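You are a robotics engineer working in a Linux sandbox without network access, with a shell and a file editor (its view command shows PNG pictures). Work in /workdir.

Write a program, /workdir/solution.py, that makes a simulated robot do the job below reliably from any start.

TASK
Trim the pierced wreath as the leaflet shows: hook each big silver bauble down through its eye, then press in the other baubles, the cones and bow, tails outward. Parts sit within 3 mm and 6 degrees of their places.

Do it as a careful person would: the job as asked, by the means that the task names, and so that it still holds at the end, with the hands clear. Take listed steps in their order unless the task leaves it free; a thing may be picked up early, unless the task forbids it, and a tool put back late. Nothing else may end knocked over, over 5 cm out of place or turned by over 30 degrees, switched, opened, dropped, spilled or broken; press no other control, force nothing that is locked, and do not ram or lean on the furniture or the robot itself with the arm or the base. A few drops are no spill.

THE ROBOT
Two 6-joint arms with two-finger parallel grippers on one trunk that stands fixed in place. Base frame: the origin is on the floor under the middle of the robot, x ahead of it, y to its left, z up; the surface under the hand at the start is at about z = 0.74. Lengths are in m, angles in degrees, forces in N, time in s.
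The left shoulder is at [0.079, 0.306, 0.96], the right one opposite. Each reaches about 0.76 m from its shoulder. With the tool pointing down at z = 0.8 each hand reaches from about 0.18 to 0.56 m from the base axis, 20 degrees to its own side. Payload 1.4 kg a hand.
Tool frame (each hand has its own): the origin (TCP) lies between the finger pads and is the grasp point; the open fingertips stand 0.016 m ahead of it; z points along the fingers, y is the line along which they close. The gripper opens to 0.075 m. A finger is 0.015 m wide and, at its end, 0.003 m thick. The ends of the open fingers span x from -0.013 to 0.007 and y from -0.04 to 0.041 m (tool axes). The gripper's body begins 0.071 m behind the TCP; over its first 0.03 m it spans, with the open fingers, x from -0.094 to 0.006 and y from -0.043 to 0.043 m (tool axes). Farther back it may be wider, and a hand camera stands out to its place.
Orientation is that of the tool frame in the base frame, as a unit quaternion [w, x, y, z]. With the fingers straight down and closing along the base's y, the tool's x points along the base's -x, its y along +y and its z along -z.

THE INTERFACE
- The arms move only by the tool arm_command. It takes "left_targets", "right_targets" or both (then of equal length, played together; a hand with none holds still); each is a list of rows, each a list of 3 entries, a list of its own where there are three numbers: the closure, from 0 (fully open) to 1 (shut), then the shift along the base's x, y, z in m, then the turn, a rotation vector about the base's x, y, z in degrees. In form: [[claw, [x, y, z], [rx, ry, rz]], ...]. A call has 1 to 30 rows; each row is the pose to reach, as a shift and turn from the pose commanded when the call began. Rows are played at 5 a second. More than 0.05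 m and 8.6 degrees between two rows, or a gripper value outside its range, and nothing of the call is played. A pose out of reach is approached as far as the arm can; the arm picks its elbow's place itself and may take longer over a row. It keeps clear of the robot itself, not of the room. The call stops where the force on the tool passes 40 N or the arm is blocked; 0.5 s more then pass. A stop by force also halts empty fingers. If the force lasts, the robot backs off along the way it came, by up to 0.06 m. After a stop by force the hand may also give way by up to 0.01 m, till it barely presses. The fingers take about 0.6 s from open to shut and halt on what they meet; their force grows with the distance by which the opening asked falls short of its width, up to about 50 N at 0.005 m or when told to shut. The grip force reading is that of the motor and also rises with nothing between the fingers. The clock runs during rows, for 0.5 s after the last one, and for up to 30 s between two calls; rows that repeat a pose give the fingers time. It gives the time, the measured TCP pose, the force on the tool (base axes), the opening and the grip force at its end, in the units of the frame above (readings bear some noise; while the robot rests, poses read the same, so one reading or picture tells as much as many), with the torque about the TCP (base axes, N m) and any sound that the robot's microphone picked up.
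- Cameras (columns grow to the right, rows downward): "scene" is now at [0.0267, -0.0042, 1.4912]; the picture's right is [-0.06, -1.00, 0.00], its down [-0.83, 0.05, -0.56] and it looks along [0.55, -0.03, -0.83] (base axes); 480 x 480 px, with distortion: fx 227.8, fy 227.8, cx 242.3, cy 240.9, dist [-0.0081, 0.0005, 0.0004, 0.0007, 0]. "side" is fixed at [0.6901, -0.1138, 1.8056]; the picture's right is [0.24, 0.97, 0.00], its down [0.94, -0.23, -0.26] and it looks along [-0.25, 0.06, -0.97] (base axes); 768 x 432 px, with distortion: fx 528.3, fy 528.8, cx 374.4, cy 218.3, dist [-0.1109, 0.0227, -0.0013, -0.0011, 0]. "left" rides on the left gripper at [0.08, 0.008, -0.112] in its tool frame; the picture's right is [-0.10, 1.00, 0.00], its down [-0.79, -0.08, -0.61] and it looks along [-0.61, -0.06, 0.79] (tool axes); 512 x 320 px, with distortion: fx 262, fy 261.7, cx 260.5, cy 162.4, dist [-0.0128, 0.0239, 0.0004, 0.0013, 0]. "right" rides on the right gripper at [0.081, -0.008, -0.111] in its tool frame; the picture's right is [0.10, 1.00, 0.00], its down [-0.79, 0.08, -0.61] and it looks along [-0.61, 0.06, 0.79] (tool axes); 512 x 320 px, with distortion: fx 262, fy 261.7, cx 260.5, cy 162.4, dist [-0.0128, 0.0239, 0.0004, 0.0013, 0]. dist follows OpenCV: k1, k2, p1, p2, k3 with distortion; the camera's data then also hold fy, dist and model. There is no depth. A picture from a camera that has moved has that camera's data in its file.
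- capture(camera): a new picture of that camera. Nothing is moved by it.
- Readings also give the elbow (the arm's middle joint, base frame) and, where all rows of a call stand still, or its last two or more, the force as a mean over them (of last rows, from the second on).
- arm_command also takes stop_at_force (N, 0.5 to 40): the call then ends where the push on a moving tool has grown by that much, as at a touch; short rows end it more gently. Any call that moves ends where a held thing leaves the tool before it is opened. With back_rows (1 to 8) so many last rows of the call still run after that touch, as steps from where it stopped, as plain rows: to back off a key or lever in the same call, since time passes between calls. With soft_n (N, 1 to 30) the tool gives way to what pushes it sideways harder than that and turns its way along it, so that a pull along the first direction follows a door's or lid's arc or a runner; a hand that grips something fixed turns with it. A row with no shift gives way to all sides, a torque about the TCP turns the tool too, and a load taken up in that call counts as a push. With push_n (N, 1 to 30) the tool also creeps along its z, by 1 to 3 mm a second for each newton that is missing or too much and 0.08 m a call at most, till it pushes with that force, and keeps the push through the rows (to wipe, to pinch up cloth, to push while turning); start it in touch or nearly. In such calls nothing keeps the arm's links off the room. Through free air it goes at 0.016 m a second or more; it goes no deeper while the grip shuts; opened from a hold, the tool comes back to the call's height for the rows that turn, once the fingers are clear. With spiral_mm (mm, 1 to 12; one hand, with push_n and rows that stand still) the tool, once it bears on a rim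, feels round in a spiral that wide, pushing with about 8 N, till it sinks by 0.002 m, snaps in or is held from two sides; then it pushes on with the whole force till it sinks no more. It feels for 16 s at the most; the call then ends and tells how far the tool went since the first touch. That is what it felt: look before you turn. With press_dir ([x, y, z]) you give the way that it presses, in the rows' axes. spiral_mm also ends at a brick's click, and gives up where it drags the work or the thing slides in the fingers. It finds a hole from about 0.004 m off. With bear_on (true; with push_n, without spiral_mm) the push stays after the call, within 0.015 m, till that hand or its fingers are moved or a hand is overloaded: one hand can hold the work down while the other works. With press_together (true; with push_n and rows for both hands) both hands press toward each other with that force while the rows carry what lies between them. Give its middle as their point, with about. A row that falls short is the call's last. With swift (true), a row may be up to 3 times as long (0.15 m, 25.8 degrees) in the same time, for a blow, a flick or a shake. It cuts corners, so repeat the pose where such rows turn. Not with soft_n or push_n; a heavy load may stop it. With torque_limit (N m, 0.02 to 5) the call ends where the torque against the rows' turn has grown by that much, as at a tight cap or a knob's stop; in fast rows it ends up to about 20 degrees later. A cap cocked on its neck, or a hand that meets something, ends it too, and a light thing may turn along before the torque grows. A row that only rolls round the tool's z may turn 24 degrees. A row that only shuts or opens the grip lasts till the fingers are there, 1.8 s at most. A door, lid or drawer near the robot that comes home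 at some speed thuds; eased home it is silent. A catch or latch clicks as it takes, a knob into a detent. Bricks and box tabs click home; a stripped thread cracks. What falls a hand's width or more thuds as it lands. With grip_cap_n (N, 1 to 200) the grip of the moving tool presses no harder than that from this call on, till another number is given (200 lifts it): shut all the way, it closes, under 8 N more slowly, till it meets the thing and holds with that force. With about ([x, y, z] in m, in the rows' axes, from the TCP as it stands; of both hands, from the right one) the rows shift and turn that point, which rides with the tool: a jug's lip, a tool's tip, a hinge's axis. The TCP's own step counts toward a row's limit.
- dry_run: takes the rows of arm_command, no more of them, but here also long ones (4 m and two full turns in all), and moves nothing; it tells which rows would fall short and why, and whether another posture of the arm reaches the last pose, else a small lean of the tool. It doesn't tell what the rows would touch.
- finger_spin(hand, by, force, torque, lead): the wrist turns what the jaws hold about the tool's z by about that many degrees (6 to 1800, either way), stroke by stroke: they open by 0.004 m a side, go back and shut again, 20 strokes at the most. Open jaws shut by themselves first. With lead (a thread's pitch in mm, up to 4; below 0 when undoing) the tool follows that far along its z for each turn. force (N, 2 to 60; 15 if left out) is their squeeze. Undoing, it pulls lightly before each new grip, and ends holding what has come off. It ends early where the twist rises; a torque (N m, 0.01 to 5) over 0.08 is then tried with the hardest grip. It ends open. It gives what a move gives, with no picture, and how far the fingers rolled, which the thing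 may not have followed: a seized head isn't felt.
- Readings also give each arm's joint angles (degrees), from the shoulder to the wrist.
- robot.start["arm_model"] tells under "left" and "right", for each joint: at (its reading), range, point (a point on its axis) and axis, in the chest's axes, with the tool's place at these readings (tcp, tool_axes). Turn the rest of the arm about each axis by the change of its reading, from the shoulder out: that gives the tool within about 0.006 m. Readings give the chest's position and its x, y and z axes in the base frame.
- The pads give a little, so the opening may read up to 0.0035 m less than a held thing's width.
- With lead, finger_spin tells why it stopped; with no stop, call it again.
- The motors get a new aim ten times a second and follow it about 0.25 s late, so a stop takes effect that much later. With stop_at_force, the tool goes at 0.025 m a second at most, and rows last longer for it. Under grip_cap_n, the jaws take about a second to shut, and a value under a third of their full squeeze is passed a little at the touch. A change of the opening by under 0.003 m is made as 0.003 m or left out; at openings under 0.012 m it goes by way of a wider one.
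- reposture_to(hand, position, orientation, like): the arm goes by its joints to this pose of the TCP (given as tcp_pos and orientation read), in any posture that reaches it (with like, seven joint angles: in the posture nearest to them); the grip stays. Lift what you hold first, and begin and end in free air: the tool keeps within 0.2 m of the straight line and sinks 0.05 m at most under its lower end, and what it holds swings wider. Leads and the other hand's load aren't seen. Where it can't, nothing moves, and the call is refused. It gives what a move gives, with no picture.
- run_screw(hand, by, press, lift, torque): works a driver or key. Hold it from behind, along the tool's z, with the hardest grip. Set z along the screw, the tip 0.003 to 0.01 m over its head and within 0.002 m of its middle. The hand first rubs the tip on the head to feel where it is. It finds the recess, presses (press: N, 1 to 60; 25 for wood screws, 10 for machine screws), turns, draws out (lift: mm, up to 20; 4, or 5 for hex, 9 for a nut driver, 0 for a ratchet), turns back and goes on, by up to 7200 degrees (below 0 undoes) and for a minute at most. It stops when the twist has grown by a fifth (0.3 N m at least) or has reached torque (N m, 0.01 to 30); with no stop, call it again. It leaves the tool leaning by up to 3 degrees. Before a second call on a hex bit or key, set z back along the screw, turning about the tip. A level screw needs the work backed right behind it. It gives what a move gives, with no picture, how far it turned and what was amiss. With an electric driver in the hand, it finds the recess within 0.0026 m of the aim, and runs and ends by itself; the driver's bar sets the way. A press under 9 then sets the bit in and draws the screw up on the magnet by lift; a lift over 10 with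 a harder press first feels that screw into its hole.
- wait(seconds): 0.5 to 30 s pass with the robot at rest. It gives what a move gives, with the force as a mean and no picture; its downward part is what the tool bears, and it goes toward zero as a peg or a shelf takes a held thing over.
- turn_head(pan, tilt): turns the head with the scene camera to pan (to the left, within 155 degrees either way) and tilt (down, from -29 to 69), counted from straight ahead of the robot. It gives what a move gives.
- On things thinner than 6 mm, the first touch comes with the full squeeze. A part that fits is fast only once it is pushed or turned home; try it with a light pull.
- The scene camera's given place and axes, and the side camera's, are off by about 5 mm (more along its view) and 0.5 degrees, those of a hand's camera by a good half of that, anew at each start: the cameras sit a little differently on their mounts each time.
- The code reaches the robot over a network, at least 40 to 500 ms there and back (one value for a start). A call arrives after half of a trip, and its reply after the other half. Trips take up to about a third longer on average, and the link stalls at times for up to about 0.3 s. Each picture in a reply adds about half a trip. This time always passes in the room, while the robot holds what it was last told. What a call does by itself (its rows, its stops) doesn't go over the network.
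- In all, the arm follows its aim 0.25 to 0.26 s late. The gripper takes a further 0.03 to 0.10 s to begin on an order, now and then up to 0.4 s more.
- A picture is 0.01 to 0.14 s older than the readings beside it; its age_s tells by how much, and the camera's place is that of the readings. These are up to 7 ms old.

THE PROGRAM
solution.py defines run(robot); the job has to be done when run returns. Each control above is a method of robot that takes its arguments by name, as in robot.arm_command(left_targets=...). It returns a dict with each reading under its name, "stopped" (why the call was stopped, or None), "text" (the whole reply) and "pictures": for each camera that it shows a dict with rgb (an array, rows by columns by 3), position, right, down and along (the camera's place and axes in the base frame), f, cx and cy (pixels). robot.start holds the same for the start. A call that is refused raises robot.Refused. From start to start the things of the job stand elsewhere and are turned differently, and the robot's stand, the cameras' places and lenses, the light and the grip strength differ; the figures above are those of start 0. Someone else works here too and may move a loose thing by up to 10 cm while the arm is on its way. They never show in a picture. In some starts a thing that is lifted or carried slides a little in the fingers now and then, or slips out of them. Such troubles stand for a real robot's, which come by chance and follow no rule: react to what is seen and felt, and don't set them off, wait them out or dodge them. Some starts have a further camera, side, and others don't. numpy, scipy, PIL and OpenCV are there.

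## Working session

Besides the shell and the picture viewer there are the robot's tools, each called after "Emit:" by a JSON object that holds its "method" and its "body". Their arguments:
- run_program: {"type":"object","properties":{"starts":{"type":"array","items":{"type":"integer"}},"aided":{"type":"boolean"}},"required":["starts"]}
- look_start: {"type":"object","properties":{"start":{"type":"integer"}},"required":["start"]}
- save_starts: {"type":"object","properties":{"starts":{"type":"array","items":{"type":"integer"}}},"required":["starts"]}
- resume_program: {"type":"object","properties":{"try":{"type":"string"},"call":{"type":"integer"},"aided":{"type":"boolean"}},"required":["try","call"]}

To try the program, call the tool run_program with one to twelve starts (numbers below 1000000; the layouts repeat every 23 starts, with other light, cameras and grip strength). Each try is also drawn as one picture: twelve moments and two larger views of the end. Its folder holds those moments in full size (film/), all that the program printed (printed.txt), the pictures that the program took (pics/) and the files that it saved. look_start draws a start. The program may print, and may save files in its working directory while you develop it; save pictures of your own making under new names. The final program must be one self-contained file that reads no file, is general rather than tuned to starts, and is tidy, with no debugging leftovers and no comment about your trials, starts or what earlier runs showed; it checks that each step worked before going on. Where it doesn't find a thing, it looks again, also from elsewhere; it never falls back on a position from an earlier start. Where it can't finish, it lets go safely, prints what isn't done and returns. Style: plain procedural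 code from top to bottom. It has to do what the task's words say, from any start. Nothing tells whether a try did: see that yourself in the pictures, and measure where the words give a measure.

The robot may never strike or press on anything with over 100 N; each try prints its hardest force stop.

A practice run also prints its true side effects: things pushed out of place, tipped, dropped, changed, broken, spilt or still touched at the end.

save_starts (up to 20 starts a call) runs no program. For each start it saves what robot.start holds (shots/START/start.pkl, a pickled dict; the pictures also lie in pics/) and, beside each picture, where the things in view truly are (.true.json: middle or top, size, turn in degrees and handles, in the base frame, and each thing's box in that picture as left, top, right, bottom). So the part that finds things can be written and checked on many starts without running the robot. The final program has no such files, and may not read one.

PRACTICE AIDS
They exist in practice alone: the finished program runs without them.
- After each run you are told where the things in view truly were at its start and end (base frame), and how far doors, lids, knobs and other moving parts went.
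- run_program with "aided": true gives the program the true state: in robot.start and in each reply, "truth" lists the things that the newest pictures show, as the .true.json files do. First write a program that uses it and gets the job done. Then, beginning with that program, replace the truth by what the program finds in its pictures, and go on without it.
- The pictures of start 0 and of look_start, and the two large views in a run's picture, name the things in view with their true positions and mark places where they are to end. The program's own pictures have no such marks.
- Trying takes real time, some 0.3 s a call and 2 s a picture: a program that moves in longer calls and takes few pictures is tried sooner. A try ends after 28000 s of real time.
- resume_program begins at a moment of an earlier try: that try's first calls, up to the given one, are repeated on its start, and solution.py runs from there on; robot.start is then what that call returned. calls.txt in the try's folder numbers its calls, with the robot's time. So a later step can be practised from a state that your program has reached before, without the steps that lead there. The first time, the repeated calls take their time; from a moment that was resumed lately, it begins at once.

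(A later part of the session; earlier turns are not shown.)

```bash
cd /workdir && cat src/i_carry.py
```

```text
# ---------------------------------------------------------------- taking and putting

FIRM_GRIP, LIGHT_GRIP = 35, 8
GIVE = {"hook": 2 * MM}
TURNS_IN_HAND = (0, 9, -9, 18, -18, 30, -30, 44, -44)


def approach(part, leg, gap):
    """Bring the open hand over a part and see from there just where it is; gives the correction to the wreath's frame."""
    arm, goal = leg.arm, part.pose @ leg.grip
    hover = joints_for(arm, shifted(goal, APPROACH * way_out(goal)))
    make_way(arm, hover)
    set_fingers(arm, gap)
    travel(arm, hover)
    view = look(arm)
    correction = register(view) if is_on_wreath(part.pose) else np.eye(4)
    fit = fit_part(part, [view], part.pose, spring([1.2 * MM, 1.2 * MM, 0.4 * MM], 0.7 * DEG), (6, 4, 3, 2))
    print("  before the grip", difference(fit.pose, part.pose) * np.repeat([1e3, 1 / DEG], 3), fit.met, fit.expected)  #D
    if fit.met.sum() < 0.35 * fit.expected.sum():
        raise Trouble(f"the {part.kind} part has moved")
    part.pose = settled(part.shape, fit.pose)
    return correction


def reach_in(arm, goal, way, low):
    """Bring the hand into a pose from the given way; where that is low, down till the fingertips touch."""
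    ready = short_of(arm, goal, PINCH, 0.022 * way)
    glide(arm, ready, PINCH, 0.008)
    steer(arm, ready, PINCH, 1.5 * MM, 5 * MM)
    near = on_arc(arm, goal, PINCH, 2.5 * MM) if low else goal
    glide(arm, near)
    steer(arm, near, PINCH, MM, 2 * MM)
    if low:
        sink(arm, goal, PINCH)
        bear(arm, -2.5 * UP, PINCH)
        relax(arm)
    dev_show(arm, "at grip %s" % (miss_at(arm, goal, PINCH) * np.repeat([1e3, 1 / DEG], 3)))  #D


def is_low(part, leg):
    """Whether the fingertips come down on what the part lies on."""
    return placed(part.pose @ leg.grip, hand_spheres(leg.width))[:, 2].min() - support(part.pose[None, :3, 3])[0][0] < 2 * MM


def is_askew(leg):
    return norm(difference(leg.grip, leg.squared)[3:]) > 3 * DEG


def back_off(arm, width, way):
    """Open the fingers a little beyond a width and draw them back along a way."""
    relax(arm)
    set_fingers(arm, max(arm.gap + 0.002, width) + 2 * RELEASE)
    start = tool_of(arm)
    glide(arm, short_of(arm, start, PINCH, 0.022 * way))
    glide(arm, shifted(start, APPROACH * way), PINCH, 0.008)


def close_on(part, leg, T, way, low):
    """Bring the fingers around a part at the pose T and shut them on it."""
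    arm = leg.arm
    reach_in(arm, T @ leg.grip, way, low)
    off = difference(inverse(tool_of(arm)) @ T, inverse(leg.grip))
    set_fingers(arm, 0, grip_cap_n=LIGHT_GRIP if is_askew(leg) else FIRM_GRIP)
    dev_show(arm, "closed on %.1f" % (leg.width * 1e3))  #D
    if not leg.width - GIVE.get(part.kind, 0.005) < arm.gap < leg.width + 0.003 + 0.002 * is_askew(leg):
        back_off(arm, leg.width + PLAY, way)
        raise Trouble(f"the {part.kind} part was not gripped as planned")
    part.holder, part.width, part.gap = arm, leg.width, arm.gap
    part.in_hand = nudged(inverse(leg.grip), off * [1, 0, not low, 0, 1, 0])


def take(part, leg):
    """Grip a part as planned; gives the correction from the arm's frame to the wreath's."""
    correction = approach(part, leg, leg.width + 2 * PLAY)
    T = inverse(correction) @ part.pose
    close_on(part, leg, T, way_out(T @ leg.grip), is_low(part, leg))
    return correction


def rake(part):
    """Push or draw a lying part with the fingertips to where it is easier to grip."""
    leg = plan_stroke(part)
    approach(part, leg, leg.width)
    start, low, way = part.pose @ leg.grip, is_low(part, leg), unit(leg.shift)
    reach_in(leg.arm, start, way_out(start), low)
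    for share in (0.34, 0.67, 1):
        glide(leg.arm, shifted(start, share * (leg.shift + 4 * MM * way) - low * MM * UP), PINCH, 0.004)
    part.pose, end = shifted(part.pose, leg.shift), tool_of(leg.arm)
    dev_show(leg.arm, "raked")  #D
    glide(leg.arm, shifted(end, 0.01 * way_up(end) - 0.003 * way))
    glide(leg.arm, shifted(end, APPROACH * way_up(end)), PINCH, 0.008)


def has_slipped(part):
    """Whether the fingers have closed further on a held part: it may then hang in them any way, or be gone."""
    return abs(part.holder.gap - part.gap) > 0.001 + 0.05 * part.gap


def check_grip(part):
    if has_slipped(part):
        raise Trouble(f"the {part.kind} part has slipped in the fingers")


def set_upright(part):
    """Right a gripped part that leans in a hole: if it were pulled so, it would jam and take the hole along."""
    arm = part.holder
    pivot = carry(part.in_hand, part.shape.marks[:1] + 0.01 * UP)[0]
    lean = np.cross((tool_of(arm) @ part.in_hand)[:3, 2], UP)
    if norm(lean) > 1.5 * DEG:
        goal = nudged(tool_of(arm) @ pose(pivot), np.r_[MM * UP, lean]) @ pose(-pivot)
        glide(arm, goal, pivot)
        steer(arm, goal, pivot, MM, 3 * MM)


def lift(part, leg):
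    """Lift a gripped part; if it slips, or the wreath comes along with it, put it back."""
    arm, standing = part.holder, part.kind != "silver" and part.pose[2, 2] > np.cos(15 * DEG)
    start, tip = tool_of(arm), carry(part.in_hand, part.shape.marks[:1])[0] if standing else PINCH
    try:
        if standing:
            set_upright(part)
        upright = tool_of(arm)
        if standing and (depth := depth_of(part, part.pose)):
            glide(arm, shifted(upright, (depth + 0.004) * UP), tip, 0.003)
            register(look(arm))
        glide(arm, shifted(upright, 0.04 * way_up(upright)), tip, 0.004 if standing else 0.007)
        if is_askew(leg):
            set_fingers(arm, 0, grip_cap_n=FIRM_GRIP)
            part.gap, part.in_hand = max(arm.gap, part.width - 0.002), inverse(leg.squared)
        check_grip(part)
    except Trouble:
        glide(arm, shifted(start, 0.002 * UP), tip)
        let_go(part)
        raise
    part.presses, part.snapped = 0, False


def clear_of_hand(arm, eyes, points):
    """Whether the line of sight from each eye through each point passes the arm's gripper with a margin."""
    frame = inverse(tool_of(arm))
    eyes, points = carry(frame, eyes)[:, None], carry(frame, points)
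    clear = np.ones((len(eyes), len(points)), bool)
    for piece in gripper_pieces(arm.gap) + BODY_PIECES:
        faces = np.unique(ConvexHull(piece).equations.round(5), axis=0)
        slope = (points - eyes) @ faces[:, :3].T + 1e-12
        meets = (2.5 * MM - faces[:, 3] - eyes @ faces[:, :3].T) / slope
        clear &= np.where(slope < 0, meets, 0).max(-1) > np.where(slope > 0, meets, np.inf).min(-1)
    return clear


def plain_behind(eyes, points):
    """Whether each point shows against something else than the small balls along the wreath's rims."""
    sight = points - eyes[:, None]
    ground = points + sight * (WREATH_TOP - 0.003 - points[:, 2:]) / sight[..., 2:]
    aside = np.abs(norm(ground[..., :2] - world.wreath[:2, 3]) - HOLE_CIRCLE)
    return (aside < 0.023) | (aside > 0.06)


def watch(part, fit):
    """A picture of a held part's stem, leg or eye from the other hand, across the way in which its fit is doubtful."""
    holder, arm = part.holder, other_arm(part.holder)
    marks = carry(tool_of(holder) @ part.in_hand, np.linspace(part.shape.marks[0], part.shape.root, 6))
    q, cameras = standpoints(arm, marks[2], 0.14, 0.42, 72 * DEG)
    eyes, earlier = cameras[:, :3, 3], unit(np.array([view.pose[:3, 3] for view in part.views]) - marks[2])
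    sights, doubtful = unit(eyes - marks[2]), np.r_[np.linalg.eigh(tip_doubt(part, fit))[1][:, 1], 0]
    across = np.cross(doubtful, unit(marks[0] - marks[-1])) if part.kind != "silver" else UP
    shown = clear_of_hand(holder, eyes, marks) * (0.7 + 0.3 * plain_behind(eyes, marks))
    merit = (5 * np.abs(sights @ across) + 4 * np.minimum(norm(sights[:, None] - earlier).min(1), 0.5)
             - norm(eyes - marks[2]) / 0.07)
    best = safe_ones(arm, q, merit + 10 * shown.mean(1), 80)
    body = part.shape.spheres[part.shape.spheres[:, 3] > 0.01]
    covers = np.vstack([placed(tool_of(holder) @ part.in_hand, body)] + part_spheres())
    shown = [(shown[i] * in_sight(eyes[i], marks, covers)).mean() for i in best]
    return look_from_best(arm, q[best], merit[best] + 10 * np.array(shown))


def fit_in_hand(part, views, tool, angles):
    """The best fit of a held part, which may have slid in the fingers or turned about the line between them."""
    R, free = np.kron(np.eye(2), tool[:3, :3]), 8 * DEG if part.kind in ("red", "gold") or part.width < 0.005 else 2 * DEG
    stiffness = R @ spring([1.5 * MM, 0.4 * MM * views[0].slack, 1.5 * MM], [free, 5 * DEG, free]) @ R.T
    fits, merits = [], []
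    for angle in angles:
        turned = pose(PINCH) @ turn(1, angle * DEG) @ pose(-PINCH)
        fits.append(fit := fit_part(part, views, tool @ turned @ part.in_hand, stiffness))
        merits.append(merit_of(part.shape, fit) - abs(angle) / 5)
        if is_certain(part, fit) and angle == 0:
            break
    return fits[np.argmax(merits)]


def tip_doubt(part, fit):
    """The covariance of where a fit has the part's tip, as seen from above."""
    lever = np.c_[np.eye(3), np.cross(np.eye(3), fit.pose[:3, :3] @ part.shape.marks[0]).T][:2]
    return lever @ fit.covariance @ lever.T


def is_certain(part, fit):
    """Whether a fit has clearly met the part's stem, leg or eye, from sides enough to tell where its tip is."""
    telling = part.shape.importance == 1
    shares = [edges.met[telling[edges.pieces]].sum() / (telling[edges.pieces].sum() + 3) for edges in fit.matches]
    return sum(share > 0.5 for share in shares) >= 2 and np.linalg.eigvalsh(tip_doubt(part, fit))[1] < (1.1 * MM) ** 2


def accept_in_hand(part, fit, tool):
    """Go by a fit of a held part from now on; if that is poor, the part counts as slipped."""
    if share_met(fit) < 0.3:
        part.gap = OPENING
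        raise Trouble(f"the {part.kind} part is not seen in the fingers")
    part.in_hand = inverse(tool) @ fit.pose


def measure_in_hand(part):
    """See from both hands how a part sits in the fingers; gives the correction from the arm's frame to the wreath's."""
    arm = part.holder
    part.views = [look(arm)]
    correction = register(part.views[0])
    tool = correction @ tool_of(arm)
    fit = fit_in_hand(part, part.views, tool, [0])
    for _ in range(3):
        try:
            part.views.append(view := watch(part, fit))
        except Trouble as trouble:
            print(trouble)
            continue
        register(view)
        fit = fit_in_hand(part, part.views, tool, TURNS_IN_HAND)
        print("  in hand", difference(inverse(tool) @ fit.pose, part.in_hand) * np.repeat([1e3, 1 / DEG], 3), fit.met, fit.expected, np.array([e.met[part.shape.importance[e.pieces] == 1].sum() for e in fit.matches]), "doubt", np.linalg.eigvalsh(tip_doubt(part, fit)) ** .5 * 1e3, dev_truth(part))  #D
        if is_certain(part, fit):
            break
    dev_mark("hand", part, fit.pose, tool)  #D
    if not world.wreath_sure and not any(view.registered for view in part.views):
        raise WreathLost("the wreath is not made out")
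    accept_in_hand(part, fit, tool)
    return correction


def depth_of(part, rest):
    """How far a part at rest reaches into the wreath."""
    spheres = placed(rest, part.shape.spheres)
    return max(WREATH_TOP - (spheres[:, 2] - spheres[:, 3]).min(), 0) * is_on_wreath(rest)


def spun_to_suit(part, rest):
    """A resting pose of a round part, spun about its axis so that the hand turns least."""
    if part.kind in ROUND:
        R = rest[:3, :3].T @ (tool_of(part.holder) @ part.in_hand)[:3, :3]
        return rest @ turn(2, np.arctan2(R[1, 0] - R[0, 1], R[0, 0] + R[1, 1]))
    return rest


def lower(part, rest, correction):
    """Bring a held part down to its rest; tells whether it went in."""
    arm, depth = part.holder, depth_of(part, rest)
    goal = inverse(correction) @ rest @ inverse(part.in_hand)
    tip = carry(part.in_hand, part.shape.marks[:1] * (part.kind != "silver"))[0]
    loose = part.kind == "silver" or not depth
    mouth = goal if loose else shifted(goal, (depth - MM) * UP)
    if joint_room(joints_for(arm, shifted(goal, np.multiply.outer([-0.003, depth + 0.012], UP)))).min() < 0:
        raise Trouble(f"the {arm.name} arm does not reach down")
    above = on_arc(arm, mouth, tip, 4.5 * MM)
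    ready = short_of(arm, above, tip, 0.008 * UP)
    glide(arm, ready, tip)
    steer(arm, ready, tip, 1.5 * MM, 4 * MM)
    glide(arm, above, tip)
    steer(arm, above, tip)
    dev_show(arm, "above %s" % (miss_at(arm, above, tip) * np.repeat([1e3, 1 / DEG], 3)))  #D
    stays = sink(arm, shifted(mouth, -3 * MM * UP * (not loose)), tip)
    dev_show(arm, "sunk %s stays %.1f" % (miss_at(arm, mouth, tip) * np.repeat([1e3, 1 / DEG], 3), stays * 1e3))  #D
    if loose:
        bear(arm, -3 * UP * (depth > 0), tip)
        dev_show(arm, "bears %s" % (miss_at(arm, goal, tip) * np.repeat([1e3, 1 / DEG], 3)))  #D
        return -miss_at(arm, goal, tip)[2] < 3 * MM
    for force in (2, 4, 7):
        if stays < 1.5 * MM:
            glide(arm, shifted(tool_of(arm), miss_at(arm, goal, tip)[2] * UP), tip, 0.003)
        bear(arm, -force * UP, tip)
        dev_show(arm, "bears %.1f %s" % (force, miss_at(arm, goal, tip) * np.repeat([1e3, 1 / DEG], 3)))  #D
        stays = -miss_at(arm, mouth, tip)[2] + 3 * MM
        if norm(miss_at(arm, goal, tip)[:2]) > 6 * MM:
            return False
        if -miss_at(arm, goal, tip)[2] < 0.45 * depth:
            return True
    return False


def press(part, arm, point):
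    """Press down harder and harder till something snaps home."""
    for force in (8, 14, 20, 26, 32):
        if "snap" not in world.heard and not part.snapped:
            bear(arm, -force * UP, point)
            dev_show(arm, "press %d" % force)  #D
    relax(arm)
    part.presses += 1


def has_snapped(part, place):
    """Whether a part was heard to snap home; it then counts as placed, unless it is to be turned a certain way."""
    part.snapped |= "snap" in world.heard
    if part.snapped and part.kind != "bow":
        part.place = place
    return part.snapped


def let_go(part):
    arm = part.holder
    part.pose, part.holder = tool_of(arm) @ part.in_hand, None
    back_off(arm, part.width, way_out(tool_of(arm)))


def hand_over(part, taker):
    """Pass a held part to the other hand, which takes it as planned."""
    giver, arm, width = part.holder, taker.arm, part.width
    meeting = plan_meeting(part, taker)
    make_way(giver, meeting)
    travel(giver, meeting)
    check_grip(part)
    tool = tool_of(giver)
    set_fingers(arm, taker.width + 2 * PLAY)
    travel(arm, joints_for(arm, tool @ part.in_hand @ taker.grip @ pose(-STANDOFF * UP)))
    part.views = [look(giver), look(arm)]
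    part.views[1].slack = 4
    fit = fit_in_hand(part, part.views, tool, TURNS_IN_HAND)
    print("  to pass", difference(inverse(tool) @ fit.pose, part.in_hand) * np.repeat([1e3, 1 / DEG], 3), fit.met, fit.expected, np.array(fit.slips).ravel(), dev_truth(part))  #D
    dev_mark("pass", part, fit.pose, tool)  #D
    accept_in_hand(part, fit, tool)
    if room_between((part.in_hand @ taker.grip)[None], np.array([width]), np.array([taker.width]))[0] < MM:
        raise Trouble(f"the {part.kind} part has moved in the fingers")
    part.views[1].slack = 0.3
    T = fit_part(part, part.views[1:], fit.pose, spring(1.5 * MM, 0.3 * DEG), (6, 4, 3, 2)).pose
    close_on(part, taker, T, -(T @ taker.grip)[:3, 2], False)
    back_off(giver, width, -tool[:3, 2])


def check_eye(hook, place):
    """Make sure in the pictures of a held hook that the eye of the bauble in a place still lies over the hole."""
    fit = fit_part(part_at(place), hook.views, goals(place)[0], spring(MM, [3 * DEG, 3 * DEG, 10 * DEG]))
    off = carry(fit.pose, SHAPES["silver"].marks)[0] - carry(goals(place)[0], SHAPES["silver"].marks)[0]
    print("  eye", off * 1e3, fit.met, fit.expected)  #D
    if fit.expected[1:].sum() > 30 and (fit.met[1:].sum() < 0.2 * fit.expected[1:].sum() or norm(off) > 4 * MM):
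        if not part_at(place).doubted:
            part_at(place).doubted, part_at(place).place = True, None
            set_down(hook)
            raise Trouble("the silver bauble's eye is not over the hole")


def put(part, leg, place):
    """Carry a held part to its next rest on the way to a place, and leave it there."""
    arm = part.holder
    for _ in range(4):
        if leg.taker:
            return hand_over(part, leg.taker)
        depth = depth_of(part, leg.rest)
        hover = joints_for(arm, shifted(leg.rest, (depth + 0.016) * UP) @ inverse(part.in_hand))
        make_way(arm, hover)
        travel(arm, hover)
        check_grip(part)
        correction = measure_in_hand(part) if depth else np.eye(4)
        leg.rest = spun_to_suit(part, leg.rest)
        if norm(difference(inverse(correction) @ leg.rest, tool_of(arm) @ part.in_hand)[3:]) < 5 * DEG:
            break
        leg = plan(part, goals(place)) or leg
    else:
        raise Trouble(f"the {part.kind} part keeps turning in the fingers")
    if leg.home and part.kind == "hook":
        check_eye(part, place - 3)
    world.heard = ""
    if not lower(part, shifted(leg.rest, leg.lift * UP), correction):
        relax(arm)
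        glide(arm, shifted(tool_of(arm), 0.016 * UP))
        raise Trouble(f"the {part.kind} part does not go in")
    if leg.home and not leg.lift and part.kind != "silver":
        press(part, arm, carry(part.in_hand, part.shape.marks[:1])[0])
    home = leg.home and has_snapped(part, place)
    print("  left at", difference(correction @ tool_of(arm) @ part.in_hand, leg.rest) * np.repeat([1e3, 1 / DEG], 3))  #D
    let_go(part)
    part.pose, part.failures = shifted(leg.rest, leg.lift * UP * (leg.home and not home)), 0


def turn_home(part, leg, place, correction):
    """Turn a gripped part that already stands in its place till it is as it should be, and press it home."""
    arm, pivot = part.holder, carry(part.in_hand, part.shape.marks[:1] * [1, 1, 0.5] * (part.kind != "silver"))[0]
    goal = inverse(correction) @ spun_to_suit(part, leg.rest) @ inverse(part.in_hand)
    level = shifted(goal, (MM - miss_at(arm, goal, pivot)[2]) * UP)
    world.heard = ""
    glide(arm, level, pivot)
    steer(arm, level, pivot, MM, 3 * MM)
    dev_show(arm, "turned %s" % (miss_at(arm, goal, pivot) * np.repeat([1e3, 1 / DEG], 3)))  #D
    bear(arm, -3 * UP, pivot)
    if part.kind != "silver":
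        press(part, arm, pivot)
        has_snapped(part, place)
    let_go(part)
    part.pose = leg.rest


def set_down(part):
    """Leave a held part on a free spot of the table, however it is held."""
    arm, count = part.holder, 3000
    T = turn(2, any_angles(count)) @ tool_of(arm)
    T[:, :2, 3] = world.wreath[:2, 3] + random.uniform([-0.2, -0.4], [0.15, 0.3], (count, 2))
    spheres = placed(T, np.vstack([hand_spheres(arm.gap + 0.008), load_spheres(arm)]))
    drop = (spheres[..., 2] - spheres[..., 3]).min(1) - TABLE - 0.003
    T[:, 2, 3], spheres[..., 2] = T[:, 2, 3] - drop, spheres[..., 2] - drop[:, None]
    heights, within = support((T @ part.in_hand)[:, :3, 3])
    hover = joints_for(arm, shifted(T, APPROACH * UP))
    merit = np.minimum(room_of(spheres, part, 0.02), within / 3) - (heights > TABLE)
    q = joints_for(arm, T)
    best = np.argmax(np.minimum(merit, link_room(arm, q, part)) - (strain(q) + strain(hover) + joint_distance(arm.q, np.nan_to_num(q)) / 4) / 100)
    make_way(arm, hover[best])
    travel(arm, hover[best])
    glide(arm, T[best])
    let_go(part)
    part.pose[2, 3] = min(part.pose[2, 3], TABLE + part.shape.core + 0.005)


def poke(part, place):
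    """Press a part that stands in its place home with the fingertips."""
    rest = nearest_goal(part, place)
    leg = plan_poke(part, rest)
    arm, correction = leg.arm, approach(part, leg, leg.width)
    T = inverse(correction) @ part.pose
    point = carry(inverse(leg.grip), np.array([POKES[part.kind][0]]) * MM)[0]
    goal = pose(carry(T @ leg.grip, point[None])[0], (rest @ leg.grip)[:3, :3]) @ pose(-point)
    near = on_arc(arm, goal, point, 3.5 * MM)
    ready = short_of(arm, near, point, 0.012 * UP)
    glide(arm, ready, point, 0.008)
    steer(arm, ready, point, 1.5 * MM, 4 * MM)
    glide(arm, near, point)
    steer(arm, near, point, MM, 2 * MM)
    world.heard = ""
    dev_show(arm, "poke from %s" % (miss_at(arm, goal, point) * np.repeat([1e3, 1 / DEG], 3)))  #D
    sink(arm, goal, point)
    bear(arm, -3 * UP, point)
    press(part, arm, point)
    if has_snapped(part, place):
        part.pose = rest
    glide(arm, shifted(tool_of(arm), 0.015 * UP))
    glide(arm, shifted(goal, APPROACH * UP), PINCH, 0.008)
```

```bash
cd /workdir && python3 lg.py 043_start0 0 135 | head -120
```

```text
S 0 n 4 t 8
 examine silver [487.6 317.1 790.4] z [0 -0.01 1] [128 18 27] [150 18 39] T483,318,786/-151/114
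 off [24.7 423.6 -1 0.5 -1 138.2] False False
 plan cost 2.2 edges 2011 legs [(L,57,31,1.1),(put,0,30,1.1)]
 before the grip [-0.3 -0.2 0 -0 0 -0] [71 0 0] [80 0 0]
 at grip [0.2 0.6 0.6 -0.2 0.2 0.3] n=15 gap 66
 closed on 56.9 n=16 gap 55.4
   ~eyed 483,318,786/-151/114>470,-112,810/72/115 n18
 in hand [0.2 -0.1 -0.3 -0.6 0 -0.1] [66 12 19] [73 13 21] [0 19] doubt [0.4 0.8] T559,316,786/-151/114
   ~eyed 470,-112,810/72/115>471,-113,811/71/115 n24
 in hand [0.1 -0.2 -0.4 -0.7 1.1 -0.1] [108 23 41] [120 25 43] [0 19 22] doubt [0.3 0.7] T559,316,786/-151/114
   ~eyed 471,-113,811/71/115>472,-114,793/71/114 n34
 above [0.2 -0.5 -0.1 -0.1 -0.4 0] n=34 gap 55.4
   ~eyed 472,-114,793/71/114>471,-113,789/71/114 n36
 sunk [-0.2 0.1 -0.4 0.1 -0.2 0] stays 0.4 n=36 gap 55.4
 bears [-0.4 -0.3 0.6 -0 -0.2 -0] n=37 gap 55.4
 left at [0.4 0.3 -0.6 0 0.2 0]
   ~eyed 471,-113,789/71/114>472,-114,788/71/115 n39
S 0 n 42 t 74
 examine silver [462.6 -106.2 792.1] z [0.68 0.54 -0.5] [115 10 28] [151 20 36] T472,-114,788/71/115
 off [-0.2 0.3 0.7 32.5 127.4 60.9] True False
 plan cost 3.3 edges 8545 legs [(R,57,5,1.0),(L,57,pass,1.2),(put,0,33,1.1)]
 before the grip [-0.1 0 0.1 -0.2 0.7 0.6] [66 7 13] [75 14 19]
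 at grip [0.4 -0.5 1.1 0.1 -0.2 -0.2] n=56 gap 66
   ~eyed 472,-114,788/71/115>472,-114,790/71/114 n57
 closed on 56.9 n=57 gap 55.4
   ~eyed 472,-114,790/71/114>468,121,851/127/60 n59
 to pass [0.6 -0.5 1.3 -0.1 0.5 0.5] [74 9 9] [88 13 19] [-0.8 -0.2 0 -1.7 0.7 -0.1] T467,121,850/127/60
   ~eyed 468,121,851/127/60>467,121,849/127/60 n66
 at grip [1.1 0.1 0.3 -0 -0.1 0] n=69 gap 65.6
 closed on 56.9 n=70 gap 56.1
   ~eyed 467,121,849/127/60>466,122,850/129/59 n72
S 0 n 75 t 137
 plan cost 1.1 edges 1226 legs [(put,0,33,1.1)]
   ~eyed 466,122,850/129/59>456,-112,820/58/50 n77
 in hand [0.5 0 1.1 0.4 40.7 -0] [65 0 12] [76 0 14] [0 12] doubt [0.7 0.8] T456,-112,820/58/50
 in hand [0.7 0 1.2 -2 -7.7 -1.6] [80 17 26] [93 26 46] [0 10 16] doubt [0.4 1.1] T456,-112,820/58/50
 in hand [0.5 0.1 1.3 -0.8 -36.9 -0.9] [114 17 34] [126 28 57] [0 10 7 17] doubt [0.3 0.5] T457,-113,820/58/50
 plan cost 3.1 edges 78725 legs [(put,0,5,1.0),(R,57,14,1.0),(put,0,14,1.0)]
   ~eyed 456,-112,820/58/50>466,82,819/111/35 n91
 in hand [0.3 -0 -0.6 -0.1 -0.9 0.3] [79 0 0] [85 0 0] [0 0] doubt [1.2 1.6] T465,83,819/111/35
   ~eyed 466,82,819/111/35>465,83,820/111/35 n95
 in hand [0.2 -0 -0.7 -0.1 -9.4 -1.1] [106 0 12] [119 0 12] [0 0 12] doubt [0.4 1.3] T465,83,820/111/35
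 in hand [0.3 -0.1 -1.2 -0 -9.2 -1.1] [139 0 12] [163 0 12] [0 0 12 0] doubt [0.4 1.3] T465,84,821/111/35
 plan cost 3.1 edges 80166 legs [(put,0,13,1.0),(L,57,18,1.1),(put,0,18,1.0)]
   ~eyed 465,83,820/111/35>463,83,818/96/36 n102
 in hand [-0 0.3 0.7 0 -6.6 0.2] [85 0 6] [97 0 6] [6 0] doubt [0.5 1] T463,83,817/96/36
 in hand [-0.2 0.4 0.8 0.4 -7 0.6] [117 0 7] [136 0 10] [6 0 1] doubt [0.5 0.9] T463,83,817/96/36
no free way for the right arm
   ~eyed 463,83,818/96/36>463,84,816/96/36 n110
 in hand [0 0.5 0.6 -0.1 -6.5 0.2] [160 0 9] [178 0 11] [6 0 1 2] doubt [0.4 0.9] T462,85,816/96/36
 plan cost 3.2 edges 79169 legs [(put,0,20,1.1),(R,57,17,1.1),(put,0,17,1.0)]
   ~eyed 463,84,816/96/36>469,83,826/120/36 n113
 in hand [-0 -0.4 0.1 0.4 -1.1 1.1] [95 0 8] [106 0 8] [8 0] doubt [0.5 0.9] T470,83,826/120/36
 in hand [-0.2 -0.4 0.3 0.7 -1.2 0.8] [135 0 15] [154 0 16] [7 0 8] doubt [0.5 0.8] T470,83,826/120/36
   ~eyed 469,83,826/120/36>471,87,804/120/38 n121
 above [0.3 -0.3 0.1 -0 -0.4 0.3] n=124 gap 55.8
   ~eyed 471,87,804/120/38>470,87,800/120/38 n125
 sunk [-0 -0.3 -0.4 -0 -0.3 0.3] stays 0.4 n=126 gap 55.8
 bears [-0.3 -0.9 0.8 -0.3 -0.2 0.3] n=127 gap 55.8
 left at [0.3 0.9 -0.8 0.3 0.2 -0.3]
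S 0 n 132 t 268
 examine silver [462.3 90.3 791.9] z [-0.69 0.64 -0.33] [118 8 25] [142 27 32] T469,86,800/120/38
 off [-0.5 196.8 0.5 -7.2 -115.7 -51.8] False False
 plan cost 3.3 edges 8720 legs [(L,57,21,1.1),(R,57,pass,1.2),(put,0,13,1.0)]
 before the grip [-0 -0.2 -0.1 -0 -0.1 -0.1] [62 4 6] [75 17 10]
 at grip [-0.1 0.5 -0 0.1 0.1 -0] n=147 gap 65.6
 closed on 56.9 n=148 gap 55.4
   ~eyed 470,87,800/120/38>518,140,836/-179/83 n150
 to pass [-0.4 -0.2 -0 0.3 1.2 0.1] [59 0 0] [85 3 0] [-0.3 0 0 -0.8 -0.6 -0.1] T518,141,837/-179/83
   ~eyed 518,140,836/-179/83>519,141,837/-179/83 n155
 at grip [0.3 0 -1 -0 0.2 0.1] n=157 gap 65.6
 closed on 56.9 n=158 gap 55.4
```

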